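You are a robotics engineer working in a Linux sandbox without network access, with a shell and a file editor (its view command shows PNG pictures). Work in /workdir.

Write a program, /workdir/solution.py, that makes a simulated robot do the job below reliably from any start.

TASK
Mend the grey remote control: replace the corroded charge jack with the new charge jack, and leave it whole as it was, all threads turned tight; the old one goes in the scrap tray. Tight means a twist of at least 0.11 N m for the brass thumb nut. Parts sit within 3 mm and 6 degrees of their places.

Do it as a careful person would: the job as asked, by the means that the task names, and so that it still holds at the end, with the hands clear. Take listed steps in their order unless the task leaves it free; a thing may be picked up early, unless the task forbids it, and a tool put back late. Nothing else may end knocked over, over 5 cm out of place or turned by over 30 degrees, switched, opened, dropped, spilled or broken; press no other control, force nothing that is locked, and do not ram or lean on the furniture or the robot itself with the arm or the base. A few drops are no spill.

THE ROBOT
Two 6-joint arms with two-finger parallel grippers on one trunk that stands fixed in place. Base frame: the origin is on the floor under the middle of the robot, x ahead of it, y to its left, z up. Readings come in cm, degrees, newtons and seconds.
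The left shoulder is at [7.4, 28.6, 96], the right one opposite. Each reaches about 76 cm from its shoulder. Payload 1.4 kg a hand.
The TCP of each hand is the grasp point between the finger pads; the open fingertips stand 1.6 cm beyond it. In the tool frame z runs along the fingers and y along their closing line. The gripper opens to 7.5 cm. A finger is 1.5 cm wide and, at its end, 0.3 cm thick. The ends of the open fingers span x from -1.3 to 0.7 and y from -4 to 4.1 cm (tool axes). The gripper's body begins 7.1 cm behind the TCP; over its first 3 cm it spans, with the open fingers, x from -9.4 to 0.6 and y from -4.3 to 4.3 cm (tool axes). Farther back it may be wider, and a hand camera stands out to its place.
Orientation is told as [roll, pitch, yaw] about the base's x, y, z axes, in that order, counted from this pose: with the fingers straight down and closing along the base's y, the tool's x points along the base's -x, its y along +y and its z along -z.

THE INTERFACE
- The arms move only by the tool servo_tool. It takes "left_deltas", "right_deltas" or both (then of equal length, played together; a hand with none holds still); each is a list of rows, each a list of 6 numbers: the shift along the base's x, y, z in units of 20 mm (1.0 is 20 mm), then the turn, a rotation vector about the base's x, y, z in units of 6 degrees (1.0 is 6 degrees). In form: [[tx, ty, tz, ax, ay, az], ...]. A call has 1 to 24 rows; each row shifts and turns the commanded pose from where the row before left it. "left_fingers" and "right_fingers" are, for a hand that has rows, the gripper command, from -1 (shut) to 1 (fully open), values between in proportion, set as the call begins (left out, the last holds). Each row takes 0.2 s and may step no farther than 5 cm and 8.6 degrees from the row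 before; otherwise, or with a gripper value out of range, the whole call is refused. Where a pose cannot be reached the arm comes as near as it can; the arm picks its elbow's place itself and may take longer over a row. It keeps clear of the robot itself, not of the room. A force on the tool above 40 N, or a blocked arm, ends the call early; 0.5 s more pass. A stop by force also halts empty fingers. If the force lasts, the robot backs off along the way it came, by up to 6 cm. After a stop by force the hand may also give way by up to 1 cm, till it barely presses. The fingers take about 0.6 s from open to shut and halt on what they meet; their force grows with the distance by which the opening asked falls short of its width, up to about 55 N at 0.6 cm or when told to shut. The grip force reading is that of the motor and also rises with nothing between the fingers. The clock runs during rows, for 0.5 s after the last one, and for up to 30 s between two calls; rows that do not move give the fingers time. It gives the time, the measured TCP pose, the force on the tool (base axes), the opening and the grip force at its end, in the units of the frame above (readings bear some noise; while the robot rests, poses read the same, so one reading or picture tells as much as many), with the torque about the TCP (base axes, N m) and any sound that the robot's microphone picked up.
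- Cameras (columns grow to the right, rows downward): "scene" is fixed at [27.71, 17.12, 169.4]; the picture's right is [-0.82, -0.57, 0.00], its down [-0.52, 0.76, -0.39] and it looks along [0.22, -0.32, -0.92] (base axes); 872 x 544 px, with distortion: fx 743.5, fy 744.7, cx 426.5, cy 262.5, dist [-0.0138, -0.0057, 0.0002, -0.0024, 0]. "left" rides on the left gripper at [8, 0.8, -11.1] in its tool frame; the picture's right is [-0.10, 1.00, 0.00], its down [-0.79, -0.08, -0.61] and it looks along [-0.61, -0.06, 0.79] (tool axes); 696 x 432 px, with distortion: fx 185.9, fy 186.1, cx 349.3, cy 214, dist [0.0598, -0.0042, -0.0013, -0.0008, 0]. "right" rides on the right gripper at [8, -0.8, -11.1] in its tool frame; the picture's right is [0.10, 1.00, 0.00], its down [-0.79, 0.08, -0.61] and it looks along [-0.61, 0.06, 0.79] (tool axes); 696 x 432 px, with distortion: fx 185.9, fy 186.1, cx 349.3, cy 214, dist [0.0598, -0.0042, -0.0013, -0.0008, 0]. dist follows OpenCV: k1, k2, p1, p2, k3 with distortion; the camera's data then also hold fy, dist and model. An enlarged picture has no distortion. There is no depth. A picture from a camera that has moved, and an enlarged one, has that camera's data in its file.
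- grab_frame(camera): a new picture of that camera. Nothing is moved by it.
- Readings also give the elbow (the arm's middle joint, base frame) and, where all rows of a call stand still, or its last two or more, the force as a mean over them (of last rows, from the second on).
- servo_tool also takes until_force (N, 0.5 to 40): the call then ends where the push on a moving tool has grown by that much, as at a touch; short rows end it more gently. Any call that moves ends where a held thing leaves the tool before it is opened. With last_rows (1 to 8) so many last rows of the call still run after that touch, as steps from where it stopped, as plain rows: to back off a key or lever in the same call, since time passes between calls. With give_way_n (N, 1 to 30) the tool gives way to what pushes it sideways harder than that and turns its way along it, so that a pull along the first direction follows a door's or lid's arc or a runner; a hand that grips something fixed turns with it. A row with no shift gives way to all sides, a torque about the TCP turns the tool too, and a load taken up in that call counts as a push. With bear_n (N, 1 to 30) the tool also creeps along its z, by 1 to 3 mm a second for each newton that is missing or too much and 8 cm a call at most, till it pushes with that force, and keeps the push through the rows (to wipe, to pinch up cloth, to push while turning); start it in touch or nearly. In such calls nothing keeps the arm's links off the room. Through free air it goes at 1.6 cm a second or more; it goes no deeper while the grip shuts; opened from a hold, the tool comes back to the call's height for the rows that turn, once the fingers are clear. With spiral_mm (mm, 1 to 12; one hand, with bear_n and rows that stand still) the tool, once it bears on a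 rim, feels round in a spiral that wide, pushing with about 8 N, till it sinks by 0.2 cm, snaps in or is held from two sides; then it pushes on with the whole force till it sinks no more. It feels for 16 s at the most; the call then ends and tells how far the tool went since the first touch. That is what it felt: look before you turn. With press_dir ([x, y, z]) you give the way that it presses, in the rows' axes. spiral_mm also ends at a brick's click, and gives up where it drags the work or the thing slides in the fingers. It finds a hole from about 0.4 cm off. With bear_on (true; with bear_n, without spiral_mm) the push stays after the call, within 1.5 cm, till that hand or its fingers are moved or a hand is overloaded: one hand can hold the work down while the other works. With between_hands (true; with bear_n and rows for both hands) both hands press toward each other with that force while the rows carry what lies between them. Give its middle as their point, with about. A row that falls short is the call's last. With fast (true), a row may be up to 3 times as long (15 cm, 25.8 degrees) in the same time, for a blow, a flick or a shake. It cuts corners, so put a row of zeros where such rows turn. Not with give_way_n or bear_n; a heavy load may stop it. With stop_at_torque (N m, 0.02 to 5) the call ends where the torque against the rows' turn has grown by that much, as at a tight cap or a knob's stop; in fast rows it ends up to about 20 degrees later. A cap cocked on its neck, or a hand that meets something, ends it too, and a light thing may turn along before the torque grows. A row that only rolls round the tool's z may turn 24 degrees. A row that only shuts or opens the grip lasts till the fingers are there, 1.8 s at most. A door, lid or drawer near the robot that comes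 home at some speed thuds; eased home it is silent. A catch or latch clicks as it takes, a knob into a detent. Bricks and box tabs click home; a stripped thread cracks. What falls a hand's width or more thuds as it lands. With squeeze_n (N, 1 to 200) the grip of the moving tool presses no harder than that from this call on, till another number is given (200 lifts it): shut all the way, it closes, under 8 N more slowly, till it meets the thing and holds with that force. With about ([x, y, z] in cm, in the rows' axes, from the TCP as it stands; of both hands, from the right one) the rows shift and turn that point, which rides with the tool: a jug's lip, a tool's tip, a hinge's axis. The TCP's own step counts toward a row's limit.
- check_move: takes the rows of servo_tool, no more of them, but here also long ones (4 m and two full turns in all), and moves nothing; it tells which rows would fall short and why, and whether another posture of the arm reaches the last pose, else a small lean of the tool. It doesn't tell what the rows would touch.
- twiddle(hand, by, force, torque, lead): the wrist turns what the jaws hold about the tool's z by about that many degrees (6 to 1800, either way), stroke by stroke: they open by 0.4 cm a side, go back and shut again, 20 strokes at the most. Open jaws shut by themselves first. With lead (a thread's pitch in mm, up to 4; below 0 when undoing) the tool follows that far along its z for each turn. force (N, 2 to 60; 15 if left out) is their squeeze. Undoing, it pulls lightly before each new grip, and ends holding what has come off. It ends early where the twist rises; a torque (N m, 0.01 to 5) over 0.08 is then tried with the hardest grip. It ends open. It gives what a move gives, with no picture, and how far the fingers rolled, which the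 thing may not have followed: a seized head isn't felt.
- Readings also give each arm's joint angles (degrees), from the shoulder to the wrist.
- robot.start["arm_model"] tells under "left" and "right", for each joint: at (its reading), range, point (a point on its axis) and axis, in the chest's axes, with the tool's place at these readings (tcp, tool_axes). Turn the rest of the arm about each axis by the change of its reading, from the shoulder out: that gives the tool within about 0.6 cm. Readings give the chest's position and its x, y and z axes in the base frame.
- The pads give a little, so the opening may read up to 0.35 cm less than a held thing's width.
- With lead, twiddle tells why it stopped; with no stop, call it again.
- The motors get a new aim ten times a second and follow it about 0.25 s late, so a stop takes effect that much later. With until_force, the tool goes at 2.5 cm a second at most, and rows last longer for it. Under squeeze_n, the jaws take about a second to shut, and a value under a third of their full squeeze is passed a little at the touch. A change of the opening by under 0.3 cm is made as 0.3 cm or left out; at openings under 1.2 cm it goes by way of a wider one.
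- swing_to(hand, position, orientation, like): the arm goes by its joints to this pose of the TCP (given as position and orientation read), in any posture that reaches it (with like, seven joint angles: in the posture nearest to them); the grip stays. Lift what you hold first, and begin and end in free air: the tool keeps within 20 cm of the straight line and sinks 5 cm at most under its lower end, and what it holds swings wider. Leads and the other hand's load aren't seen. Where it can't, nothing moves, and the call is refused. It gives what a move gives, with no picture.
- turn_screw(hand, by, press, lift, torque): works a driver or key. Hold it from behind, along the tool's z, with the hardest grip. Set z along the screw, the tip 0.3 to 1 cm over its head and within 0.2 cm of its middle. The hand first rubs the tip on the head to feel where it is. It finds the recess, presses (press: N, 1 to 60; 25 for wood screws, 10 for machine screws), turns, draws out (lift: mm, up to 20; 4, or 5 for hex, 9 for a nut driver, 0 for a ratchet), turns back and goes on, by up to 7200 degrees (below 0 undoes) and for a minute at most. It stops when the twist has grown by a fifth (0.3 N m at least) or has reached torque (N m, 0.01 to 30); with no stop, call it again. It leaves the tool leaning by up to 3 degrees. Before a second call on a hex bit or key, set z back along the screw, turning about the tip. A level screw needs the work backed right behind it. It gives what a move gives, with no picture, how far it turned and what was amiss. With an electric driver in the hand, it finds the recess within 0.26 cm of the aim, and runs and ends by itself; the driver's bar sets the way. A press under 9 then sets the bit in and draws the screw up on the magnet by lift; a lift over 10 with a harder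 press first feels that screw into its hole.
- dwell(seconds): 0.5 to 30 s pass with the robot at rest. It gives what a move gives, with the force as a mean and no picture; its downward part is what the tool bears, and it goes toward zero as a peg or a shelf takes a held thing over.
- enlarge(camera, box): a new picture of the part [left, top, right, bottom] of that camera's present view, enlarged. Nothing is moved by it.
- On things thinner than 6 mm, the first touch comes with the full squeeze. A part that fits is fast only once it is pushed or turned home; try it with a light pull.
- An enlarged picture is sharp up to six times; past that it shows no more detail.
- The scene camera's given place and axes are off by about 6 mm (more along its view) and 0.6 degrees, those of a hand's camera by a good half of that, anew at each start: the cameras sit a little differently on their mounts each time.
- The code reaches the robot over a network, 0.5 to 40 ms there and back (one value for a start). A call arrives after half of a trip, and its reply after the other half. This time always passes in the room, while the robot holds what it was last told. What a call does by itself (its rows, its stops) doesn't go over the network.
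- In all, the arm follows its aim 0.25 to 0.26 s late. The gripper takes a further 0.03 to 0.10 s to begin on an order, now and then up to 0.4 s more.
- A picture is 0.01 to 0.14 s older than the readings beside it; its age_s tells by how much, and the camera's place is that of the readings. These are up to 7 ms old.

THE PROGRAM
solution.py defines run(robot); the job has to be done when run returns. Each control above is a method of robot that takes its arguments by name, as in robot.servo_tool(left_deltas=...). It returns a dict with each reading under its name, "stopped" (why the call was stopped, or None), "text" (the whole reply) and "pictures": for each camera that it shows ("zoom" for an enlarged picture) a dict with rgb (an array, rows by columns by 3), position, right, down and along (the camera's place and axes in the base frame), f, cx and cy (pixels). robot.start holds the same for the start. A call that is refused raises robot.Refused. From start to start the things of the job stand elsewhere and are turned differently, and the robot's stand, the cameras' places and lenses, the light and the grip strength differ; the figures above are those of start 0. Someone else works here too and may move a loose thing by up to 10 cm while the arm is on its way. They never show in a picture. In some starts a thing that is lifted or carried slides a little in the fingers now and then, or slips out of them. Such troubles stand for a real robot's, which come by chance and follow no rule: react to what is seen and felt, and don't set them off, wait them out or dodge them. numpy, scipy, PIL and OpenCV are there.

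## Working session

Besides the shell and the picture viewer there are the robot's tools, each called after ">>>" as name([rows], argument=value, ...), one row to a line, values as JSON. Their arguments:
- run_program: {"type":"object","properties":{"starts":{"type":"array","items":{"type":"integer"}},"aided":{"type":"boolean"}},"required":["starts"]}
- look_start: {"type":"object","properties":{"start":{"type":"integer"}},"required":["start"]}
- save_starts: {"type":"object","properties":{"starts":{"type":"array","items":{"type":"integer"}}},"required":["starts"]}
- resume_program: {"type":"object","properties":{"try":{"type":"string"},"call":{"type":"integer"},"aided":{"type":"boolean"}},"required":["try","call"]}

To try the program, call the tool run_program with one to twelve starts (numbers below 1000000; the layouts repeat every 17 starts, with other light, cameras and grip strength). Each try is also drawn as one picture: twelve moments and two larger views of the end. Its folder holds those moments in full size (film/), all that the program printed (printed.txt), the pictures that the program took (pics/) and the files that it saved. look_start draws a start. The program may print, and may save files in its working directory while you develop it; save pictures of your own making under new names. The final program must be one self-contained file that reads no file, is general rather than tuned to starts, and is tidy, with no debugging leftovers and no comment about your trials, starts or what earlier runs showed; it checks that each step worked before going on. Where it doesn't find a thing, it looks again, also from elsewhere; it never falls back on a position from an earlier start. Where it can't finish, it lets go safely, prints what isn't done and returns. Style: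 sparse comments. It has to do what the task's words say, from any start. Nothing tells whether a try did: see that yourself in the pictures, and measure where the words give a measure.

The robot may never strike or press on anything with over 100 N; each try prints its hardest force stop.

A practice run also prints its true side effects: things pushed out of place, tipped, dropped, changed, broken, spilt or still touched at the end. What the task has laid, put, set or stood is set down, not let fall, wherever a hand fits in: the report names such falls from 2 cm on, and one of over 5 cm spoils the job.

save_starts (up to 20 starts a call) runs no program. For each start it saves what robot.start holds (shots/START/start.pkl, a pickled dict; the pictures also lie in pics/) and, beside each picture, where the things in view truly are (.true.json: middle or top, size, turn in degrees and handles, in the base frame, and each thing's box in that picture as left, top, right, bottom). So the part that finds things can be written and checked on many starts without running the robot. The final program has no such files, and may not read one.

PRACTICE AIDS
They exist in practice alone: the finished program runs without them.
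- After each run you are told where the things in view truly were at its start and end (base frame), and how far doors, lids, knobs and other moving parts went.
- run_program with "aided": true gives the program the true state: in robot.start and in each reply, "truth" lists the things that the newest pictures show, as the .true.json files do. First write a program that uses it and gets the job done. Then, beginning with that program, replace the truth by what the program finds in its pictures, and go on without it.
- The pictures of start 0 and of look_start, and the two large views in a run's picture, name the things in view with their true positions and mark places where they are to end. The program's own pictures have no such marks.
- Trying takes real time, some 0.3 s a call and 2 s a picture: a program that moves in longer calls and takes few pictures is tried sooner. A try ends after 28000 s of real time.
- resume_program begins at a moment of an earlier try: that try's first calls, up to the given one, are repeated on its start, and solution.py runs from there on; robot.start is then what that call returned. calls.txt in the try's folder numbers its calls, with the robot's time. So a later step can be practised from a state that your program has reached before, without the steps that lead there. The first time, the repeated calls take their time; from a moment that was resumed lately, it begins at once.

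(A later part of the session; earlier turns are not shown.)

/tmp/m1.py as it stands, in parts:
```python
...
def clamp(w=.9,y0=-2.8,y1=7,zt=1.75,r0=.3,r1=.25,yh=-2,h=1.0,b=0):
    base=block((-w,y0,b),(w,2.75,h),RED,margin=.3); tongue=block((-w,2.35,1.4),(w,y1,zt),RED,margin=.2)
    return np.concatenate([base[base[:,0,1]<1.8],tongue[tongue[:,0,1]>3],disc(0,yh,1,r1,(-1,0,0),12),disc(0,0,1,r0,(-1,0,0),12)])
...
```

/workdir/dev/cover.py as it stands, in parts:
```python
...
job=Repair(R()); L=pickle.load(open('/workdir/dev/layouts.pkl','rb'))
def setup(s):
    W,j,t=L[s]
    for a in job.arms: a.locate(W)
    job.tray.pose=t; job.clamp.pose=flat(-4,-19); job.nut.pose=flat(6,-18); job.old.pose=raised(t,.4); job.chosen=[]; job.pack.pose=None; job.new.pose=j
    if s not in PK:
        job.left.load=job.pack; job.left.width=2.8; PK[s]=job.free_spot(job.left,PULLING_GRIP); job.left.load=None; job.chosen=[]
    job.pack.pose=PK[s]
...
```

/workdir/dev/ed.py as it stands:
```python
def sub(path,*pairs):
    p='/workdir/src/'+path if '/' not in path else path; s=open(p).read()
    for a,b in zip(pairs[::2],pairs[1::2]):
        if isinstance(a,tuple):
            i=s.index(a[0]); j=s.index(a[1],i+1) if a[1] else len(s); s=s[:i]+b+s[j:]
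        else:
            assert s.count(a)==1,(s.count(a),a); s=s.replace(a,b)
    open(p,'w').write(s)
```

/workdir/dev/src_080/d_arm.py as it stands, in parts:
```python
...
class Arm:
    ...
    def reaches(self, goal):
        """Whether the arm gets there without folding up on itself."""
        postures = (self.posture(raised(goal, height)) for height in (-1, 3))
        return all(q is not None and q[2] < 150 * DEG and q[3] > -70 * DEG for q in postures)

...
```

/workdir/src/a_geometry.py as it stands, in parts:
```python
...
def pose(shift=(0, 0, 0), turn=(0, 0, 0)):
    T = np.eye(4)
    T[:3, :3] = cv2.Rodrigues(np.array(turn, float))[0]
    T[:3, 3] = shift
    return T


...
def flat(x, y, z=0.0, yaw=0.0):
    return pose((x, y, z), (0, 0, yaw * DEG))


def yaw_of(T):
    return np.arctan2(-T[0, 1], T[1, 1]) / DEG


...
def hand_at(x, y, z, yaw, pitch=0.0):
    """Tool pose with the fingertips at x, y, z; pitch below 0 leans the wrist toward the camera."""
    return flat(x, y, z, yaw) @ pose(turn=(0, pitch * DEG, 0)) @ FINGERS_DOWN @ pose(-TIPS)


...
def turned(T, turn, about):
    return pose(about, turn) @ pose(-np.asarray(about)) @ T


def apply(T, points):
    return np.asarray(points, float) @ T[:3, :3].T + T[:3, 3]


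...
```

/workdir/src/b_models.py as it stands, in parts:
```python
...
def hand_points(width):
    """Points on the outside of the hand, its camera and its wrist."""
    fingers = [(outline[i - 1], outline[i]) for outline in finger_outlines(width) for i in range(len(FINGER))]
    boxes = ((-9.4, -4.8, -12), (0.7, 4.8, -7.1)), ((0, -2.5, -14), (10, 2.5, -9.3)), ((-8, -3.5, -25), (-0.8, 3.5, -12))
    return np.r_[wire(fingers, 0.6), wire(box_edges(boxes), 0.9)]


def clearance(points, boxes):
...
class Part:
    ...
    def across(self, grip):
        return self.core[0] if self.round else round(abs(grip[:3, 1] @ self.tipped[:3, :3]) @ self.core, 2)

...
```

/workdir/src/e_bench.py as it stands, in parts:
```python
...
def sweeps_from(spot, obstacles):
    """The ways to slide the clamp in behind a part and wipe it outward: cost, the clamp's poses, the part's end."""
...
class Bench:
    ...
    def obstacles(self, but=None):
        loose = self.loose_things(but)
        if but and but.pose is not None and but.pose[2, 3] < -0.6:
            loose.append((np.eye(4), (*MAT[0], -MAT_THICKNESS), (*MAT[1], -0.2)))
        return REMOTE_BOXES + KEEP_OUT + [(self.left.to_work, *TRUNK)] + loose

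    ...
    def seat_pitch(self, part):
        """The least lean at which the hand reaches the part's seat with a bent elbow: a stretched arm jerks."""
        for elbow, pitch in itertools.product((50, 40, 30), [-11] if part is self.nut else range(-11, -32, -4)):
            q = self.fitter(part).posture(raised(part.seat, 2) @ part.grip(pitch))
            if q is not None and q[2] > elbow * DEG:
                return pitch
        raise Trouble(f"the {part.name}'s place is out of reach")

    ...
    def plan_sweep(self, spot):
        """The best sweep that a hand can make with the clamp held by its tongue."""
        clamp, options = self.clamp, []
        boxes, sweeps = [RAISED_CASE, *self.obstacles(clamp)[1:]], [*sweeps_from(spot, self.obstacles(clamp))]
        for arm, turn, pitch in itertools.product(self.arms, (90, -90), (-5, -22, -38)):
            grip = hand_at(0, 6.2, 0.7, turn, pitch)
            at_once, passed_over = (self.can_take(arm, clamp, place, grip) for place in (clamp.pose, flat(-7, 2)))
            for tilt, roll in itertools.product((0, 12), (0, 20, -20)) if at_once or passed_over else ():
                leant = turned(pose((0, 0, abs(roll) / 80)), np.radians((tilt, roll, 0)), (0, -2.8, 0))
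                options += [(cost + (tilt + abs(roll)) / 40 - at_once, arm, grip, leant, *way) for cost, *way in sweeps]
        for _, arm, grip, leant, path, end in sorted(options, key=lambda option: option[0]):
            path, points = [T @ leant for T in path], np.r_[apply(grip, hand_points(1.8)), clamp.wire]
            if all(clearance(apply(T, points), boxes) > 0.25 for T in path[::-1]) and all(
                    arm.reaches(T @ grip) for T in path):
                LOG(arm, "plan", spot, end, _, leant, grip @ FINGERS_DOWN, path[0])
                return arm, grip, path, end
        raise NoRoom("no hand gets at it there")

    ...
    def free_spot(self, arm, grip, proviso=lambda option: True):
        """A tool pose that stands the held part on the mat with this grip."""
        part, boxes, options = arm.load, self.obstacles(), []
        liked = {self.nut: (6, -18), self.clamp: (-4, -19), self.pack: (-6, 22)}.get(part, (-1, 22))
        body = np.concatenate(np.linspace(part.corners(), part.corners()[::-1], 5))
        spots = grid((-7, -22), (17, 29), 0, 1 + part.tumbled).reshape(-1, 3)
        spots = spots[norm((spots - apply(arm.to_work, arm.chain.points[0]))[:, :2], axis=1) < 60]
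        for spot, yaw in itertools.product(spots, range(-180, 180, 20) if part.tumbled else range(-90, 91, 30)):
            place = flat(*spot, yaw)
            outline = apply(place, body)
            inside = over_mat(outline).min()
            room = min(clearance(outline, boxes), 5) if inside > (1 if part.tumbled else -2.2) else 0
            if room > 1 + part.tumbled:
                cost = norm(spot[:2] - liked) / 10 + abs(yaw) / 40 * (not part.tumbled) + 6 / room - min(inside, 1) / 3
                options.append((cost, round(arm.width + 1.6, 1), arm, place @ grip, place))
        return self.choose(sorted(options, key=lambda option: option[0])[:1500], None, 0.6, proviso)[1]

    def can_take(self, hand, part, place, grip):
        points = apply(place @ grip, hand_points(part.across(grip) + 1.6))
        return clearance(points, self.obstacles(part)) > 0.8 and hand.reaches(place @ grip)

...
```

```bash
cd /workdir && cat > /tmp/ex.py <<'EOF'
import sys; sys.path.insert(0,'/workdir/dev')
from cover import *
c=job.clamp
cands=[(x,y,yaw) for x in (-8,-7,-6) for y in (-12,-8,-4,0,2,4,8,12,16) for yaw in (0,30,-30,60,-60,90,-90)]
tot={}
for s in range(17):
    setup(s)
    pitch0=job.seat_pitch(c)
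    row=[]
    for turn in (90,-90):
        for pitch in (-5,-22,-38):
            grip=hand_at(0,6.2,.7,turn,pitch)
            P=flat(-7,2)
            pts=apply(P@grip,hand_points(c.across(grip)+1.6))
            row.append(f'{clearance(pts,job.obstacles(c)):.1f}/{int(job.left.reaches(P@grip))}')
    print(s,L[s][0][:2,3].round(0),round(yaw_of(L[s][0])),row,job.pack.pose[:2,3].round(0))
EOF
python /tmp/ex.py; sed -n 1,140p src/d_arm.py
```

```text
0 [ 47. -15.] 0 ['0.8/0', '0.5/0', '0.1/0', '0.8/1', '0.5/1', '0.1/1'] [-6. 27.]
1 [32. -5.] 0 ['0.8/0', '0.5/0', '0.1/0', '0.8/1', '0.5/1', '0.1/1'] [ 8. 25.]
2 [37. -5.] 0 ['0.8/0', '0.5/0', '0.1/0', '0.6/1', '0.5/1', '0.1/1'] [-7. 25.]
3 [47. -5.] 0 ['0.8/0', '0.5/0', '0.1/0', '0.8/1', '0.5/1', '0.0/1'] [-7. 24.]
4 [ 47. -15.] 0 ['0.8/0', '0.5/0', '0.1/0', '0.8/1', '0.5/1', '0.1/1'] [-7. 28.]
5 [ 47. -15.] 0 ['0.8/0', '0.5/0', '0.1/0', '0.8/1', '0.5/1', '0.1/1'] [-7. 25.]
6 [ 32. -10.] 0 ['0.8/0', '0.5/0', '0.1/0', '0.8/1', '0.5/1', '0.1/1'] [-6. 25.]
7 [ 42. -20.] 0 ['0.8/0', '0.5/0', '0.1/0', '0.8/0', '0.5/1', '0.1/1'] [-7. 25.]
8 [ 47. -15.] 0 ['0.8/0', '0.5/0', '0.1/0', '0.8/1', '0.5/1', '0.1/1'] [-7. 25.]
9 [42. -0.] 0 ['0.7/0', '0.5/0', '0.1/0', '0.8/1', '0.5/1', '0.1/1'] [-7. 25.]
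10 [ 42. -20.] 0 ['0.8/0', '0.5/0', '0.1/0', '0.8/0', '0.5/1', '0.1/1'] [-7. 25.]
11 [ 42. -15.] 0 ['0.8/0', '0.5/0', '0.1/0', '0.8/1', '0.5/1', '0.1/1'] [-7. 25.]
12 [ 42. -10.] 0 ['0.8/0', '0.5/0', '0.1/0', '0.8/1', '0.5/1', '0.1/1'] [ 5. 27.]
13 [ 37. -15.] 0 ['0.8/0', '0.5/0', '0.1/0', '0.8/1', '0.5/1', '0.1/1'] [-7. 25.]
14 [42. -0.] 0 ['0.8/0', '0.5/0', '0.1/0', '0.8/1', '0.5/1', '0.1/1'] [ 1. 25.]
15 [ 37. -15.] 0 ['0.8/0', '0.5/0', '0.1/0', '0.8/1', '0.5/1', '0.1/1'] [-7. 25.]
16 [47. -5.] 0 ['0.8/0', '0.5/0', '0.1/0', '0.8/1', '0.5/1', '0.1/1'] [-0. 26.]
# ---------------------------------------------------------------- arms

class Chain:
    MOVING = [0, 1, 3, 4, 5, 6]

    def __init__(self, model, chest):
        self.start = np.radians(model["at"])[self.MOVING]
        self.points = np.array(model["point"])[self.MOVING] + chest
        axes = np.array(model["axis"])[self.MOVING]
        self.axes = axes / norm(axes, axis=1, keepdims=True)
        self.home = frame(np.add(model["tcp"], chest), model["tool_axes"])
        self.low, self.high = np.radians(model["range"])[self.MOVING].T + [[4 * DEG], [-4 * DEG]]
        self.low[2] = 30 * DEG  # the elbow stays well bent
        self.neutral = np.array([25, 35, 80, 60, 90, 0]) * DEG

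    def forward(self, q):
        """Tool pose and its Jacobian."""
        T, points, axes = np.eye(4), [], []
        for point, axis, angle in zip(self.points, self.axes, q - self.start):
            points.append(apply(T, point))
            axes.append(T[:3, :3] @ axis)
            joint = pose(turn=axis * angle)
            joint[:3, 3] = point - joint[:3, :3] @ point
            T = T @ joint
        T = T @ self.home
        return T, np.c_[np.cross(axes, T[:3, 3] - points), axes].T


def solve(forward, goal, q):
    """Joint angles at which forward gives the goal, or None."""
    for _ in range(30):
        T, J = forward(q)
        error = gap(T, goal)
        if abs(error).max() < 1e-5:
            return q
        step = np.linalg.lstsq(J, error, rcond=None)[0]
        q = q + step * min(1, 0.4 / abs(step).max())
        q[2] = max(q[2], 20 * DEG)
    return None


def eased(n):
    return np.r_[np.arange(1, n), n - 0.4, n - 0.1, n] / n


SAFE_HEIGHT = 11.5


class Arm:
    STIFFNESS = np.array([8000, 8000, 8000, 1000, 1000, 1000])  # N cm per radian
    JERK = np.array([0.14, 0.2, 0.3, 0.07, 0.05, 0.1]) * DEG  # scatter of a small move
    LAG = np.array([[0.6, 0.53, 0.88, 1.25, 1.1, 0.95], [0.6, 0.33, 1.1, 1.25, 1.1, 0.95]]) * DEG  # for each way
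    LAG_PER_CM = np.outer([0.024, 0.043], [0, 1, 0, 0, 0, 0]) * DEG  # of reach
    SUBSETS = [np.array(s) for s in itertools.product((False, True), repeat=6) if any(s)]

    def __init__(self, robot, name):
        start = robot.start
        self.robot, self.name = robot, name
        self.side = 1 if name == "left" else -1
        self.chain = Chain(start["arm_model"][name], start["chest position"])
        self.q, self.heard = self.chain.start, ""
        self.note(start)
        self.command = self.read
        self.wide = Shot(start["pictures"][name])
        self.mount = self.given_mount = inv(self.read) @ self.wide.given
        self.more_lag = np.zeros((2, 6))
        self.locate(np.eye(4))
        self.other = self.load = self.held = None
        self.aim = self.way = self.push = None

    def note(self, reply):
        get = lambda key: np.array(reply[f"{self.name}_{key}"], float)
        turn = Rotation.from_euler("xyz", get("orientation"), degrees=True).as_rotvec()
        self.read = pose(get("position"), turn) @ FINGERS_DOWN
        told = np.radians(get("joint angles"))[Chain.MOVING]
        exact = solve(self.chain.forward, self.read, told)
        self.q = told if exact is None else exact
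        self.width, self.squeeze = float(get("grip_width")), float(get("grip_force"))
        self.force, self.torque = get("ft_force"), get("wrist_torque")
        self.heard += str(reply.get("heard") or "")
        self.reply = reply  # LOG
        return reply

    # Where the tool truly is: the readings, plus joint offsets learnt from pictures.

    def locate(self, work):
        self.to_work = inv(work)
        self.bias = np.zeros(10)
        self.bias_doubt = np.diag(np.r_[np.full(6, 2 * DEG), 2, 2, 0.7, 5 * DEG] ** 2)
        self.trim = np.eye(4)
        self.fixes = []

    def modelled(self, q, bias):
        T, J = self.chain.forward(q + bias[:6])
        W = pose(bias[6:9], (0, 0, bias[9])) @ self.to_work
        return W @ T, np.r_[W[:3, :3] @ J[:3], W[:3, :3] @ J[3:]]

    def true(self, q):
        T, J = self.modelled(q, self.bias)
        return T @ self.trim, J

    @property
    def tool(self):
        return self.true(self.q)[0]

    @property
    def camera(self):
        return self.tool @ self.mount

    @property
    def empty(self):
        return not self.load or self.width < self.load.core.min() - 0.4

    def learn(self, q, camera):
        tool, before, P = camera @ inv(self.mount), self.bias, self.bias_doubt
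        for _ in range(3):
            T = self.modelled(q, self.bias)[0]
            H = np.array([gap(T, self.modelled(q, self.bias + d)[0]) for d in 1e-4 * np.eye(10)]).T / 1e-4
            gain = P @ H.T @ inv(H @ P @ H.T + np.diag(spread(0.1, 0.25) ** 2))
            self.bias = before + gain @ (gap(T, tool) + H @ (self.bias - before))
        drift = np.r_[np.full(6, 0.03 * DEG), 0.02, 0.02, 0, 0.03 * DEG]
        self.bias_doubt = P - gain @ H @ P + np.diag(drift ** 2)
        self.trim = inv(self.modelled(q, self.bias)[0]) @ tool
        self.fixes.append((q, camera))

    def zoom(self, points, masked=True):
        """An enlarged picture of these points, given in the tool's frame, with the hand at rest."""
        uv = np.clip(self.wide.pixels(apply(inv(self.mount), points)), 0, self.wide.size)
        half = np.maximum(np.ptp(uv, axis=0) / 2, self.wide.size / 12)
        middle = np.clip((uv.max(0) + uv.min(0)) / 2, half, self.wide.size - half)
        box = [int(v) for v in (*(middle - half), *(middle + half))]
        take = lambda: Shot(self.robot.enlarge(camera=self.name, box=box)["pictures"]["zoom"])
        shot = take()
        if norm(gap(self.read @ self.given_mount, shot.given)[:3]) > 0.08:
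            LOG(self, "moving", gap(self.read @ self.given_mount, shot.given))
            self.note(self.robot.dwell(seconds=0.5))
            shot = take()
            self.given_mount = inv(self.read) @ shot.given
        if masked:
            self.mask(shot)
```

```bash
cd /workdir && cat > /tmp/ex.py <<'EOF'
import sys; sys.path.insert(0,'/workdir/dev')
from cover import *
c=job.clamp
setup(0)
for pitch in (-5,-22,-38):
    grip=hand_at(0,6.2,.7,-90,pitch); P=flat(-7,2)
    pts=apply(P@grip,hand_points(c.across(grip)+1.6))
    print(c.across(grip),[round(clearance(pts,[b]),1) for b in job.obstacles(c)])
    b=min(job.obstacles(c),key=lambda b:clearance(pts,[b])); print(b[1:],min(pts,key=lambda p:clearance([p],[b])))
EOF
python /tmp/ex.py; cat dev/lib.py | head -80; sed -n 140,420p src/d_arm.py
```

```text
1.8 [np.float64(0.8), np.float64(4.4), np.float64(4.7), np.float64(15.1), np.float64(2.6), np.float64(7.0), np.float64(2.7), np.float64(14.9), np.float64(14.2), np.float64(24.9), np.float64(21.9), np.float64(31.5), np.float64(20.0), np.float64(20.2), np.float64(8.6), np.float64(14.6), np.float64(9.3), np.float64(11.5)]
((-2.65, -5.3, 0), (12.8, 13.65, 6.1)) [-3.41  9.33  6.19]
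1.8 [np.float64(0.5), np.float64(4.1), np.float64(5.0), np.float64(14.9), np.float64(5.0), np.float64(9.5), np.float64(1.6), np.float64(16.9), np.float64(13.8), np.float64(24.9), np.float64(18.8), np.float64(34.7), np.float64(20.0), np.float64(23.8), np.float64(4.4), np.float64(11.8), np.float64(5.7), np.float64(8.1)]
((-2.65, -5.3, 0), (12.8, 13.65, 6.1)) [-2.98 11.26  6.5 ]
1.8 [np.float64(0.1), np.float64(4.2), np.float64(5.6), np.float64(14.9), np.float64(8.0), np.float64(11.0), np.float64(0.6), np.float64(18.9), np.float64(13.3), np.float64(24.9), np.float64(15.9), np.float64(38.1), np.float64(20.0), np.float64(27.0), np.float64(1.1), np.float64(10.3), np.float64(2.5), np.float64(6.1)]
((-2.65, -5.3, 0), (12.8, 13.65, 6.1)) [-2.55 13.33  6.17]
import glob
for _f in sorted(glob.glob('/workdir/src/*.py'))+['/workdir/dev/devtools.py']:
    exec(compile(open(_f).read(),_f,'exec'))
            self.mask(shot)
        return shot

    def mask(self, shot):
        for outline in finger_outlines(self.width):
            shot.hide(apply(inv(self.mount), outline), hull=False)
        shot.hide(apply(inv(self.mount), corners((-9.4, -4.6, -13), (0.7, 4.6, -6.6))))

    def fix(self):
        """Find the tool's true pose from the remote's edges, if they are in view."""
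        view, edges = inv(self.mount), carried(inv(self.tool), REMOTE_EDGES)
        self.wide.clear[:] = 1
        self.mask(self.wide)
        keep, uv, _ = self.wide.visible(carried(view, edges))
        near = edges[keep, 0][(abs(uv - self.wide.centre + (0, 30)) < (200, 130)).all(1)]
        tracking = self.fixes and len(near) > 100 and norm((self.fixes[-1][1] - self.camera)[:3, 3]) < 5
        if keep.sum() < 150 and not tracking or self.camera[2, 3] < 12:
            return False
        for wide_search in (False, True) if tracking or self.fixes and len(near) > 170 else (True, True):
            if wide_search:
                shot = self.zoom(np.concatenate([edges[keep, 0] + c for c in corners((-3, -3, 0), (3, 3, 0))]))
                guesses = [pose((0, 0, z), (0, 0, a * DEG)) for z in range(-2, 3) for a in range(-12, 13, 3)]
                search = spread(3, 4), 0.25 * shot.f, guesses
            else:
                shot = self.zoom(np.concatenate([near + 0.5, near - 0.5]))
                search = spread(0.5, 0.5), 0.05 * shot.f
            if self.load:
                shot.hide(apply(view @ self.held, self.load.corners()))
            D, share, count = shot.match(view, edges, *search)
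            for _ in range(3 if wide_search else int(share < 0.65)):
                tilts = [raised(turned(D, (a * DEG, b * DEG, 0), apply(D, edges[:, 0].mean(0))), z / 6)
                         for a, b, z in itertools.product((-4, 0, 4), repeat=3)]
                again = shot.match(view, edges, search[0], 0.06 * shot.f, tilts)
                if again[1] > share + 0.02:
                    D, share, count = again
            LOG(self, "fix", gap(np.eye(4), D), share, count, shot)
            needed = (150 if wide_search else 85) if tracking else 120 if self.fixes else 220
            if share > 0.5 and count > needed:
                self.learn(self.q, self.tool @ inv(D) @ self.mount)
                return True
        return False

    def find_fingers(self):
        """Correct the camera's place on the hand from where it sees the open fingers."""
        shot = self.zoom(corners((-1, -5.5, -3), (1.5, 5.5, 2.5)), masked=False)
        guesses = [pose(self.mount[:3, 2] * d) for d in np.arange(-1.2, 1.3, 0.3)]
        D, share, _ = shot.match(inv(self.mount), finger_edges(self.width), spread(1, 0.15), 0.08 * shot.f, guesses)
        LOG(self, "fingers", gap(np.eye(4), D), share, _, shot)
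        if share > 0.6:
            self.mount, fixes = inv(D) @ self.mount, self.fixes
            self.locate(inv(self.to_work))
            for q, camera in fixes:
                self.learn(q, camera)
        return share > 0.6

    # Moving: every joint sticks until its command leads by that joint's lag.

    def posture(self, goal, q=None):
        q = solve(self.true, goal, self.chain.neutral if q is None else q)
        return q if q is not None and (q >= self.chain.low).all() and (q <= self.chain.high).all() else None

    def reaches(self, goal):
        """Whether the arm gets there without folding up on itself."""
        postures = (self.posture(raised(goal, height)) for height in (-1, 3))
        return all(q is not None and q[2] < 150 * DEG and q[3] > -70 * DEG for q in postures)

    def leant(self, T, degrees):
        """The pose with the wrist leant toward the shoulder."""
        tips = apply(T, TIPS)
        axis = np.cross(UP, apply(self.to_work, self.chain.points[0]) - tips)
        return turned(T, axis / norm(axis) * degrees * DEG, tips)

    def nearest(self, goal):
        """The goal, leant a little if the arm would have to stretch for it."""
        for degrees in range(15):
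            q = solve(self.true, self.leant(goal, degrees), self.q)
            if q is not None and q[2] > self.chain.low[2] - 2 * DEG:
                return self.leant(goal, degrees)
        return goal

    def above(self, T, height):
        """A posture with the fingertips over those of T, at this height or more."""
        T = raised(T, max(0, height - apply(T, TIPS)[2]))
        for share, degrees in itertools.product((0, 0.2, 0.5), (*range(0, 50, 6), -12, -24, -36)):
            q = self.posture(self.leant(turned(T, (0, 0, -share * yaw_of(T) * DEG), apply(T, TIPS)), degrees))
            if q is not None:
                return q
        raise Trouble(f"a place is out of the {self.name} arm's reach")

    def send(self, commands, opening=None, **options):
        rows = []
        longest = np.array([4.5, 8.2 * DEG]) * (3 if options.get("fast") else 1)
        for q in commands:
            T = self.chain.forward(q)[0]
            step = gap(self.command, T)
            n = int((norm(step.reshape(2, 3), axis=1) / longest).max()) + 1
            rows += [(step / n / spread(2, 6)).tolist()] * n
            self.command = T
        if opening is not None:
            options[f"{self.name}_fingers"] = float(np.clip(opening / 3.75 - 1, -1, 1))
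        rows = rows or [[0.0] * 6]
        for i in range(0, len(rows), 24):
            reply = self.note(self.robot.servo_tool(**{f"{self.name}_deltas": rows[i:i + 24]}, **options))
            why = reply["stopped"] or next((key for key in reply if "out of reach" in key), None)
            if why:
                LOG(self, "STOP", why, self.force, self.width, self.heard[-12:])
                for arm in (self, self.other):
                    arm.note(reply)
                    arm.command = arm.read
                    arm.anchor()
                raise (Jolt if "force" in why else Trouble)(f"the {self.name} arm stopped: {why}")

    def anchor(self):
        """Set the command outright, where the hand is: summed rows drift, and a stop loses it."""
        self.aim, T = None, self.chain.forward(self.at_ease(self.q))[0]
        angles = Rotation.from_matrix((T @ FINGERS_DOWN)[:3, :3]).as_euler("xyz", degrees=True)
        with contextlib.suppress(self.robot.Refused):
            before = self.read  # LOG
            self.note(self.robot.swing_to(hand=self.name, position=T[:3, 3].tolist(), orientation=angles.tolist(),
                                          like=np.insert(self.q / DEG, 2, 0).tolist()))
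            LOG(self, "anchor", gap(before, self.read), self.reply["stopped"] or "")
            self.command = T

    def lead(self, q, way):
        """The command's lead for joints going this way (-1 to 1 each)."""
        reach = norm((self.chain.forward(q)[0][:3, 3] - self.chain.points[0])[:2])
        lag = self.LAG + self.LAG_PER_CM * reach + self.more_lag
        return (lag[0] - lag[1]) / 2 + way * lag.mean(0)

    def at_ease(self, q):
        return q + self.lead(q, 0) + self.strain(q)

    def strain(self, q, force=(0, 0, 0), twist=0.0, point=TIPS):
        """The further lead that bears the load and exerts a force (N) and a twist (N m)."""
        T, J = self.true(q)
        force = np.add(force, (0, 0, self.load.weight if self.load else 0))
        torque = np.cross(T[:3, :3] @ point, force) + (0, 0, 100 * twist)
        return J.T @ np.r_[force, torque] / self.STIFFNESS

    def follow(self, path, learn=False, force=(0, 0, 0), **options):
        """Run through joint postures, then take the strain off the joints."""
        aim, ways, commands = self.q, [np.zeros(6)], []
        for q in path:
            going = (abs(q - aim) > self.JERK / 2) | ((q - aim) * ways[-1] > 0)
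            ways.append(np.where(going, np.sign(q - aim), ways[-1]))
            lead = self.lead(q, ways[-1]) + self.strain(q, force)
            if len(path) > 1 and not commands:
                commands.append(aim + lead)
            aim = np.where(going, q, aim)
            commands.append(aim + lead)
        before = self.q  # LOG
        self.aim, way = None, ways[-1]
        self.send(commands + commands[-1:] * 2 + [self.at_ease(aim)], **options)
        LOG(self, "DATA", before, path, commands[-1], way, learn)
        if learn:
            steady = (np.array(ways[-5:]) * way >= 0).all(0)
            short = np.clip(0.5 * (aim - self.q) * way, -0.2 * DEG, 0.2 * DEG) * steady
            self.more_lag = np.clip(self.more_lag + short * [way > 0, way < 0], -0.7 * DEG, 0.7 * DEG)

    def line_to(self, goal, step, q):
        """Postures along a straight line, slowing toward its end."""
        start = self.true(q)[0]
        way = gap(start, goal)
        n = int(max(norm(way[:3]) / step, norm(way[3:]) / (7 * DEG))) + 1
        path = []
        for share in eased(n):
            q = solve(self.true, advanced(start, way * share), q)
            if q is None:
                raise Trouble(f"a place is out of the {self.name} arm's reach")
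            path.append(q)
        return path

    def go(self, goal, step=1.5, **options):
        self.follow(self.line_to(self.nearest(goal), step, self.q), **options)
        LOG(self, "go", gap(self.tool, goal), self.heard[-12:])

    def travel(self, goal, height=SAFE_HEIGHT, opening=None):
        """Rise, cross over by the joints, and come down to the goal."""
        self.anchor()
        here, there = apply(self.tool, TIPS), apply(goal, TIPS)
        if norm((there - here)[:2]) < 1.2 and norm(gap(self.tool, goal)[3:]) < 10 * DEG:
            height = max(here[2], there[2])
        up, over = self.above(self.tool, height), self.above(goal, height)
        n = int(abs((over - up) / (np.array([4, 4, 5, 7, 7, 7]) * DEG)).max()) + 1
        path = self.line_to(self.true(up)[0], 1.5, self.q)
        if opening is not None and here[2] < 8.5:  # the fingers only open once they are clear
            self.follow(path)
            path = []
        for share in eased(n):
            q = up + (over - up) * share
            T = self.true(q)[0]
            path.append(q if apply(T, TIPS)[2] > height - 0.3 else self.above(T, height))
        if there[2] < height:
            path += self.line_to(self.true(self.above(goal, 0))[0], 1.5, over)
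        self.follow(path, True, opening=opening)
        LOG(self, "travel", gap(self.tool, goal), self.heard[-12:])

    def drive(self, stages, point=TIPS):
        """Move in contact. A stage is a goal, the force to exert there and a number of rows."""
        if self.aim is None:
            self.aim, self.way, self.push = self.q, np.zeros(6), self.strain(self.q)
        commands = []
        for goal, force, rows in stages:
            q = self.line_to(goal, 5, self.aim)[-1]
            step, push = q - self.aim, self.strain(q, force, point=point)
            self.way = np.where(abs(step) > 0.15 * DEG, np.sign(step), self.way * (0, 1, 1, 0, 0, 0))
            commands += list(np.linspace(self.aim + self.push, q + push, rows + 1)[1:] + self.lead(q, self.way))
            self.aim, self.push = q, push
        self.send(commands + commands[-1:])
        LOG(self, "drive", gap(goal, self.tool), force, self.force, self.width, self.heard[-12:])

    def bears(self, stages, point=TIPS):
        """Drive where a part may give suddenly; false if the jolt stopped the move."""
        with contextlib.suppress(Jolt):
            self.drive(stages, point)
            return True
        return False

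    def jacobian(self, point):
        T, J = self.true(self.q)
        J[:3] += np.cross(J[3:].T, T[:3, :3] @ point).T
        return J

    def straight_pull(self):
        """A pull of 1 N upward, aimed so that the hand springs nearly straight up when it comes free."""
        J = self.jacobian(TIPS)[:3]
        force = np.linalg.solve(J / self.STIFFNESS @ J.T, UP)
        return force / force[2] * (0.7, 0.7, 1)

    def relax(self):
        self.aim = None
        self.send([self.at_ease(self.q)])

    def miss(self, goal, point):
        return gap(self.tool @ pose(point), goal @ pose(point))

    def nudge(self, goal, slack, point):
        """One small move, by those joints that give the best chance of ending within the slack."""
        A, wanted = self.jacobian(point) / slack[:, None], self.miss(goal, point) / slack
        options = []
        for moving in self.SUBSETS:
            step = np.zeros(6)
            B = A[:, moving]
            step[moving] = np.linalg.solve(B.T @ B + np.diag((0.03 * norm(B, axis=0)) ** 2), B.T @ wanted)
            step[abs(step) < self.JERK / 2] = 0
            scatter = np.hypot(norm(A * (step != 0) * (self.JERK + 0.03 * abs(step)), axis=1), 0.2)
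            left = abs(A @ step - wanted)
            options.append(((log_ndtr((1 - left) / scatter) + log_ndtr((1 + left) / scatter)).sum(), step))
        step = max(options, key=lambda option: option[0])[1]
        before = self.q  # LOG
        self.follow([self.q + step], True)
        LOG(self, "nudge", self.miss(goal, point), step / DEG, (self.q - before) / DEG)

    def settle(self, goal, slack, point=TIPS, tries=6):
        for _ in range(tries):
            if (abs(self.miss(goal, point)) < slack).all():
                return True
            self.nudge(goal, slack, point)
        return (abs(self.miss(goal, point)) < slack).all()

    def align(self, goal, slack, point=TIPS, looks=5):
        """Settle on the goal until a picture confirms it."""
        goal = self.nearest(goal)
        for _ in range(looks):
            self.fix()
            if (abs(self.miss(goal, point)) < slack).all():
                return True
            self.settle(goal, 0.8 * slack, point, 3)
        return False

    def grip(self, opening, **options):
        self.send([], opening, **options)
        LOG(self, "grip", self.width, self.squeeze, self.heard[-12:])
```

```bash
cd /workdir && cat > /tmp/ex.py <<'EOF'
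import sys,time; sys.path.insert(0,'/workdir/dev')
from cover import *
c=job.clamp
for s in range(int(sys.argv[1]),17,4):
    setup(s)
    row=[]
    for arm,turn,pitch in itertools.product(job.arms,(90,-90),(-5,-22,-38)):
        setup(s)
        grip=hand_at(0,6.2,.7,turn,pitch)
        direct=job.can_take(arm,c,c.pose,grip)
        ok=[job.can_take(arm,c,P,grip) for P in (flat(-6,2,0,30),)]
        txt=f'{arm.name[0]}{turn}/{pitch}:{int(direct)}{int(ok[0])}'
        if not direct and ok[0]:
            c.pose=None; job.right.load=c; job.right.width=1.8; t=time.time()
            try:
                g=c.grip(job.seat_pitch(c)); T=job.free_spot(job.right,g,lambda o: job.can_take(arm,c,o[4],grip))@inv(g); txt+=f'@{T[0,3]:.0f},{T[1,3]:.0f},{yaw_of(T):.0f}'
            except NoRoom: txt+='@X'
            job.right.load=None
        if direct or ok[0]:
            c.pose=None; arm.load=c; arm.width=1.8
            try:
                g=c.grip(job.seat_pitch(c)); T=job.free_spot(arm,grip,lambda o: job.can_take(job.right,c,o[4],g))@inv(grip); txt+=f'>{T[0,3]:.0f},{T[1,3]:.0f},{yaw_of(T):.0f}'
            except NoRoom: txt+='>X'
            arm.load=None
        row.append(txt)
    print(s,*row,flush=True)
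EOF
nproc; (for k in 0 1 2 3; do python /tmp/ex.py $k > /tmp/ex$k.txt & done; wait); cat /tmp/ex?.txt
```

```text
2
0 l90/-5:00 l90/-22:00 l90/-38:00 l-90/-5:01@X>-7,14,30 l-90/-22:01@-7,-9,30>-7,14,30 l-90/-38:01@-5,-12,30>-7,14,30 r90/-5:11>-4,-19,-0 r90/-22:11>-4,-19,0 r90/-38:10>-4,-19,0 r-90/-5:11>-4,-19,0 r-90/-22:11>-7,-19,-0 r-90/-38:01@-6,-19,-0>-7,-19,-0
4 l90/-5:00 l90/-22:00 l90/-38:00 l-90/-5:01@-7,16,-0>-7,14,30 l-90/-22:01@-7,-9,30>-7,14,30 l-90/-38:01@-5,-12,30>-7,14,30 r90/-5:11>-4,-19,-0 r90/-22:11>-4,-19,0 r90/-38:10>-4,-19,0 r-90/-5:11>-4,-19,0 r-90/-22:11>-7,-19,-0 r-90/-38:01@-6,-19,-0>-7,-19,-0
8 l90/-5:00 l90/-22:00 l90/-38:00 l-90/-5:01@-7,14,-30>-7,14,-30 l-90/-22:01@-7,-9,30>-7,14,-30 l-90/-38:01@-5,-12,30>X r90/-5:11>-4,-19,-0 r90/-22:11>-4,-19,0 r90/-38:10>-4,-19,0 r-90/-5:11>-4,-19,0 r-90/-22:11>-7,-19,-0 r-90/-38:01@-6,-19,-0>-7,-19,-0
12 l90/-5:00 l90/-22:00 l90/-38:00 l-90/-5:01@-7,-8,30>-7,-8,30 l-90/-22:01@-4,-15,30>-6,-11,30 l-90/-38:01@-6,-19,-0>-6,-11,30 r90/-5:11>-4,-19,-0 r90/-22:11>-4,-19,0 r90/-38:10>-4,-19,0 r-90/-5:11>-4,-19,0 r-90/-22:11>-7,-19,-0 r-90/-38:00
16 l90/-5:00 l90/-22:00 l90/-38:00 l-90/-5:01@-7,-9,30>-7,-9,30 l-90/-22:01@-7,-16,-0>-6,-13,30 l-90/-38:01@-6,-19,-0>-6,-13,30 r90/-5:11>-4,-19,-0 r90/-22:11>-4,-19,0 r90/-38:10>-4,-19,0 r-90/-5:11>-4,-19,0 r-90/-22:11>-7,-20,-0 r-90/-38:00
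1 l90/-5:00 l90/-22:00 l90/-38:00 l-90/-5:00 l-90/-22:10>-6,-19,-0 l-90/-38:00 r90/-5:10>-4,-19,-0 r90/-22:11>-4,-19,0 r90/-38:10>-4,-19,0 r-90/-5:10>-4,-19,0 r-90/-22:00 r-90/-38:00
5 l90/-5:00 l90/-22:00 l90/-38:00 l-90/-5:01@-7,16,-60>-7,16,-60 l-90/-22:01@-7,-9,30>X l-90/-38:01@-5,-12,30>X r90/-5:11>-4,-19,-0 r90/-22:11>-4,-19,0 r90/-38:10>-4,-19,0 r-90/-5:11>-4,-19,0 r-90/-22:11>-7,-19,-0 r-90/-38:01@-6,-19,-0>-7,-19,-0
9 l90/-5:00 l90/-22:00 l90/-38:00 l-90/-5:01@-7,-17,-0>-7,-17,0 l-90/-22:11>-7,-19,-0 l-90/-38:01@-6,-19,-0>-7,-19,-0 r90/-5:11>-4,-19,-0 r90/-22:11>-4,-19,0 r90/-38:10>-4,-19,0 r-90/-5:11>-4,-19,0 r-90/-22:00 r-90/-38:00
13 l90/-5:00 l90/-22:00 l90/-38:00 l-90/-5:01@-7,14,-30>-7,14,-30 l-90/-22:01@-5,-13,30>-6,-9,30 l-90/-38:01@-6,-19,-0>-6,-9,30 r90/-5:11>-4,-19,-0 r90/-22:11>-4,-19,0 r90/-38:10>-4,-19,0 r-90/-5:11>-4,-19,0 r-90/-22:11>-7,-19,-0 r-90/-38:00
2 l90/-5:00 l90/-22:00 l90/-38:00 l-90/-5:01@-7,-15,-0>-7,-15,0 l-90/-22:11>-7,-19,-0 l-90/-38:01@-6,-19,-0>-7,-19,-0 r90/-5:11>-4,-19,-0 r90/-22:11>-4,-19,0 r90/-38:10>-4,-19,0 r-90/-5:11>-4,-19,0 r-90/-22:00 r-90/-38:00
6 l90/-5:00 l90/-22:00 l90/-38:00 l-90/-5:00 l-90/-22:10>-3,-15,30 l-90/-38:00 r90/-5:10>-4,-19,-0 r90/-22:11>-4,-19,0 r90/-38:10>-4,-19,0 r-90/-5:10>-4,-19,0 r-90/-22:00 r-90/-38:00
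10 l90/-5:00 l90/-22:00 l90/-38:00 l-90/-5:00 l-90/-22:01@2,21,-0>2,21,-0 l-90/-38:01@2,21,-0>2,21,-0 r90/-5:11>-4,-19,-0 r90/-22:11>-4,-19,0 r90/-38:10>-4,-19,0 r-90/-5:11>-4,-19,0 r-90/-22:11>-7,-19,-0 r-90/-38:01@-6,-19,-0>-7,-19,-0
14 l90/-5:00 l90/-22:00 l90/-38:00 l-90/-5:01@-7,-17,-0>-7,-17,0 l-90/-22:11>-7,-19,-0 l-90/-38:01@-6,-19,-0>-7,-19,-0 r90/-5:11>-4,-19,-0 r90/-22:11>-4,-19,0 r90/-38:10>-4,-19,0 r-90/-5:11>-4,-19,0 r-90/-22:00 r-90/-38:00
3 l90/-5:00 l90/-22:00 l90/-38:00 l-90/-5:01@-7,-9,30>-7,-9,30 l-90/-22:01@-7,-16,-0>-6,-13,30 l-90/-38:01@-6,-19,-0>-6,-13,30 r90/-5:11>-4,-19,-0 r90/-22:11>-4,-19,0 r90/-38:10>-4,-19,0 r-90/-5:11>-4,-19,0 r-90/-22:11>-7,-20,-0 r-90/-38:00
7 l90/-5:00 l90/-22:00 l90/-38:00 l-90/-5:00 l-90/-22:01@2,26,-0>-7,14,-30 l-90/-38:01@-7,-7,30>2,25,-0 r90/-5:11>-4,-19,-0 r90/-22:11>-4,-19,0 r90/-38:10>-4,-19,0 r-90/-5:11>-4,-19,0 r-90/-22:11>-7,-19,-0 r-90/-38:01@-6,-19,-0>-7,-19,-0
11 l90/-5:00 l90/-22:00 l90/-38:00 l-90/-5:01@2,21,-0>2,21,0 l-90/-22:01@-6,-11,30>-7,-7,30 l-90/-38:01@-5,-12,30>-7,-7,30 r90/-5:11>-4,-19,-0 r90/-22:11>-4,-19,0 r90/-38:10>-4,-19,0 r-90/-5:11>-4,-19,0 r-90/-22:11>-7,-19,-0 r-90/-38:00
15 l90/-5:00 l90/-22:00 l90/-38:00 l-90/-5:01@2,21,-0>2,21,0 l-90/-22:01@-5,-13,30>-6,-9,30 l-90/-38:01@-6,-19,-0>-6,-9,30 r90/-5:11>-4,-19,-0 r90/-22:11>-4,-19,0 r90/-38:10>-4,-19,0 r-90/-5:11>-4,-19,0 r-90/-22:11>-7,-19,-0 r-90/-38:00
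```

```bash
cd /workdir && python - <<'EOF'
import sys; sys.path.insert(0,'dev')
from ed import sub
sub('src/e_bench.py','option[0])[:1500], None','option[0])[:3000], None')
EOF
(for k in 0 1; do timeout 500 python /tmp/ex.py $k > /tmp/ex$k.txt & done; wait); cat /tmp/ex0.txt /tmp/ex1.txt | cut -c1-170
```

```text
0 l90/-5:00 l90/-22:00 l90/-38:00 l-90/-5:01@-7,15,30>-7,14,30 l-90/-22:01@-7,-9,30>-7,14,30 l-90/-38:01@-5,-12,30>-7,14,30 r90/-5:11>-4,-19,-0 r90/-22:11>-4,-19,0 r90/-3
4 l90/-5:00 l90/-22:00 l90/-38:00 l-90/-5:01@-7,16,-0>-7,14,30 l-90/-22:01@-7,-9,30>-7,14,30 l-90/-38:01@-5,-12,30>-7,14,30 r90/-5:11>-4,-19,-0 r90/-22:11>-4,-19,0 r90/-3
8 l90/-5:00 l90/-22:00 l90/-38:00 l-90/-5:01@-7,14,-30>-7,14,-30 l-90/-22:01@-7,-9,30>-7,14,-30 l-90/-38:01@-5,-12,30>X r90/-5:11>-4,-19,-0 r90/-22:11>-4,-19,0 r90/-38:10
12 l90/-5:00 l90/-22:00 l90/-38:00 l-90/-5:01@-7,-8,30>-7,-8,30 l-90/-22:01@-4,-15,30>-6,-11,30 l-90/-38:01@-6,-19,-0>-6,-11,30 r90/-5:11>-4,-19,-0 r90/-22:11>-4,-19,0 r9
16 l90/-5:00 l90/-22:00 l90/-38:00 l-90/-5:01@-7,-9,30>-7,-9,30 l-90/-22:01@-7,-16,-0>-6,-13,30 l-90/-38:01@-6,-19,-0>-6,-13,30 r90/-5:11>-4,-19,-0 r90/-22:11>-4,-19,0 r9
1 l90/-5:00 l90/-22:00 l90/-38:00 l-90/-5:00 l-90/-22:10>-6,-19,-0 l-90/-38:00 r90/-5:10>-4,-19,-0 r90/-22:11>-4,-19,0 r90/-38:10>-4,-19,0 r-90/-5:10>-4,-19,0 r-90/-22:00
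5 l90/-5:00 l90/-22:00 l90/-38:00 l-90/-5:01@-7,16,-60>-7,16,-60 l-90/-22:01@-7,-9,30>X l-90/-38:01@-5,-12,30>X r90/-5:11>-4,-19,-0 r90/-22:11>-4,-19,0 r90/-38:10>-4,-19,
9 l90/-5:00 l90/-22:00 l90/-38:00 l-90/-5:01@-7,-17,-0>-7,-17,0 l-90/-22:11>-7,-19,-0 l-90/-38:01@-6,-19,-0>-7,-19,-0 r90/-5:11>-4,-19,-0 r90/-22:11>-4,-19,0 r90/-38:10>-
13 l90/-5:00 l90/-22:00 l90/-38:00 l-90/-5:01@-7,14,-30>-7,14,-30 l-90/-22:01@-5,-13,30>-6,-9,30 l-90/-38:01@-6,-19,-0>-6,-9,30 r90/-5:11>-4,-19,-0 r90/-22:11>-4,-19,0 r9
```

```bash
cd /workdir && python - <<'EOF'
import sys; sys.path.insert(0,'dev')
from ed import sub
sub('src/e_bench.py','option[0])[:3000], None','option[0])[:2500], None',
"""        spots = spots[norm((spots - apply(arm.to_work, arm.chain.points[0]))[:, :2], axis=1) < 60]
""","""        spots = spots[norm((spots - apply(arm.to_work, arm.chain.points[0]))[:, :2], axis=1) < 60 + norm(grip[:2, 3])]
""",
"""            at_once, passed_over = (self.can_take(arm, clamp, place, grip) for place in (clamp.pose, flat(-7, 2)))
            for tilt, roll in itertools.product((0, 12), (0, 20, -20)) if at_once or passed_over else ():
""","""            at_once, passed_over = (self.can_take(arm, clamp, T, grip) for T in (clamp.pose, flat(-6, 2, 0, 30)))
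            for tilt, roll in itertools.product((0, 12), (0, 18, -18, 35, -35)) if at_once or passed_over else ():
""")
EOF
(time (python dev/cover.py 1.5 0 4 > /tmp/c0.txt & python dev/cover.py 1.5 1 4 > /tmp/c1.txt; wait)) 2>&1 | grep real; cat /tmp/c0.txt /tmp/c1.txt
```

```text
real	6m12.987s
-9 -0.7 {'none': 1, 'sgrip': 10}
-0.7 1 {'none': 2, 'sgrip': 24}
1 2.5 {'ssgrip': 1, 'sgrip': 5}
2.5 4 {}
4 9 {}
[(10, 12.8, 9.0, 'none'), (10, 1.3, 13.0, 'none'), (11, 14.2, 10.2, 'none')]
-9 -0.7 {'none': 6, 'sgrip': 4}
-0.7 1 {'none': 3, 'sgrip': 22}
1 2.5 {'sssgrip': 1, 'none': 2, 'sgrip': 4}
2.5 4 {}
4 9 {}
[(6, 15.3, 13.1, 'none'), (6, 13.1, 9.1, 'none'), (8, 1.5, 13.4, 'none'), (10, 15.5, 13.6, 'none'), (10, 14.1, 10.1, 'none'), (10, 15.9, 10.9, 'none'), (10, 11.7, 9.4, 'none'), (11, 15.0, 9.8, 'none'), (11, 1.1, 13.1, 'none'), (13, 2.7, 12.2, 'none'), (14, 1.0, 14.7, 'none')]
```

```bash
cd /workdir && cat > /tmp/why.py <<'EOF'
import sys,time; sys.path.insert(0,'/workdir/dev')
from cover import *
from collections import Counter
c=job.clamp
for s in range(17): print(s,L[s][0][:2,3].round(0),'jack',L[s][1][:2,3].round(1),round(yaw_of(L[s][1])),'tray',L[s][2][:2,3].round(1),round(yaw_of(L[s][2])))
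for s,x,y in [(11,1.0,13.3),(8,1.5,13.4),(10,1.3,13),(13,2.7,12.2),(14,1,14.7)]:
    setup(s); job.new.pose=None
    obs=job.obstacles(c); boxes=[RAISED_CASE,*obs[1:]]
    sw=[*sweeps_from(np.array([x,y,0]),obs)]
    print(s,x,y,len(sw),Counter((round(yaw_of(p[0]))) for _,p,_ in sw))
    why=Counter()
    for arm,turn,pitch in itertools.product(job.arms,(90,-90),(-5,-22,-38)):
        grip=hand_at(0,6.2,.7,turn,pitch); pts=np.r_[apply(grip,hand_points(1.8)),c.wire]
        for tilt,roll in itertools.product((0,12),(0,18,-18,35,-35)):
            leant=turned(pose((0,0,abs(roll)/80)),np.radians((tilt,roll,0)),(0,-2.8,0))
            for _,path,end in sw[::max(1,len(sw)//12)]:
                path=[T@leant for T in path]; P=np.concatenate([apply(T,pts) for T in path])
                cl=[clearance(P,[b]) for b in boxes]
                if min(cl)<.25: why['box%d'%np.argmin(cl)]+=1
                elif not all(arm.reaches(T@grip) for T in path): why['reach'+arm.name+str(turn)]+=1
                else: why['ok'+arm.name+str(turn)+str(pitch)]+=1
    print(why)
EOF
python /tmp/why.py
```

```text
0 [ 47. -15.] jack [-3.8 20.1] -99 tray [ 6.7 25.6] 148
1 [32. -5.] jack [ 1.1 21.3] -144 tray [-8.7 21.2] -84
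2 [37. -5.] jack [-5.6  5.3] 144 tray [10.1 23.7] 0
3 [47. -5.] jack [-0.4 18. ] 124 tray [ 5.1 25.6] 77
4 [ 47. -15.] jack [-3.4 17.7] 104 tray [ 4.9 25.6] 126
5 [ 47. -15.] jack [-5.7 12. ] -56 tray [ 8.  25.4] -13
6 [ 32. -10.] jack [ 7.  16.4] 58 tray [ 6.5 25.5] 10
7 [ 42. -20.] jack [ 2.2 19.3] -92 tray [10.1 23.7] 0
8 [ 47. -15.] jack [ 3.6 17.6] 139 tray [10.1 23.7] 0
9 [42. -0.] jack [-5.  11.1] 6 tray [ 3.  26.9] 135
10 [ 42. -20.] jack [10.4 16.3] 89 tray [10.1 23.7] 0
11 [ 42. -15.] jack [ 8.4 16.6] -177 tray [10.1 23.7] 0
12 [ 42. -10.] jack [ 6.8 16.7] 100 tray [-4.9 23.4] 61
13 [ 37. -15.] jack [ 1.9 21.1] -129 tray [10.1 23.7] 0
14 [42. -0.] jack [-4.8 21.6] 113 tray [10.1 23.7] 0
15 [ 37. -15.] jack [-5.8  3.1] -108 tray [10.1 23.7] 0
16 [47. -5.] jack [-5.7 16.2] -14 tray [10.1 23.7] 0
11 1.0 13.3 38 Counter({-50: 15, -60: 14, -30: 6, -20: 3})
Counter({'box9': 854, 'box0': 392, 'box16': 258, 'box6': 36, 'box1': 10, 'box2': 6, 'box10': 4})
8 1.5 13.4 33 Counter({-50: 15, -60: 14, -10: 4})
Counter({'box9': 1126, 'box0': 504, 'box16': 302, 'box6': 66, 'box1': 26, 'box10': 10, 'box2': 6})
10 1.3 13 16 Counter({-50: 16})
Counter({'box9': 1052, 'box0': 612, 'box16': 256})
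13 2.7 12.2 36 Counter({100: 13, 110: 12, 0: 5, 90: 3, -40: 2, -50: 1})
Counter({'box0': 726, 'box12': 474, 'box16': 110, 'box9': 94, 'box6': 26, 'box2': 8, 'box1': 2})
14 1 14.7 103 Counter({-20: 24, -60: 22, -10: 18, 0: 15, -30: 11, 10: 5, -50: 4, 20: 2, -40: 2})
Counter({'box14': 644, 'box0': 374, 'box9': 286, 'box16': 182, 'box6': 28, 'box1': 22, 'box10': 14, 'box2': 10})
```

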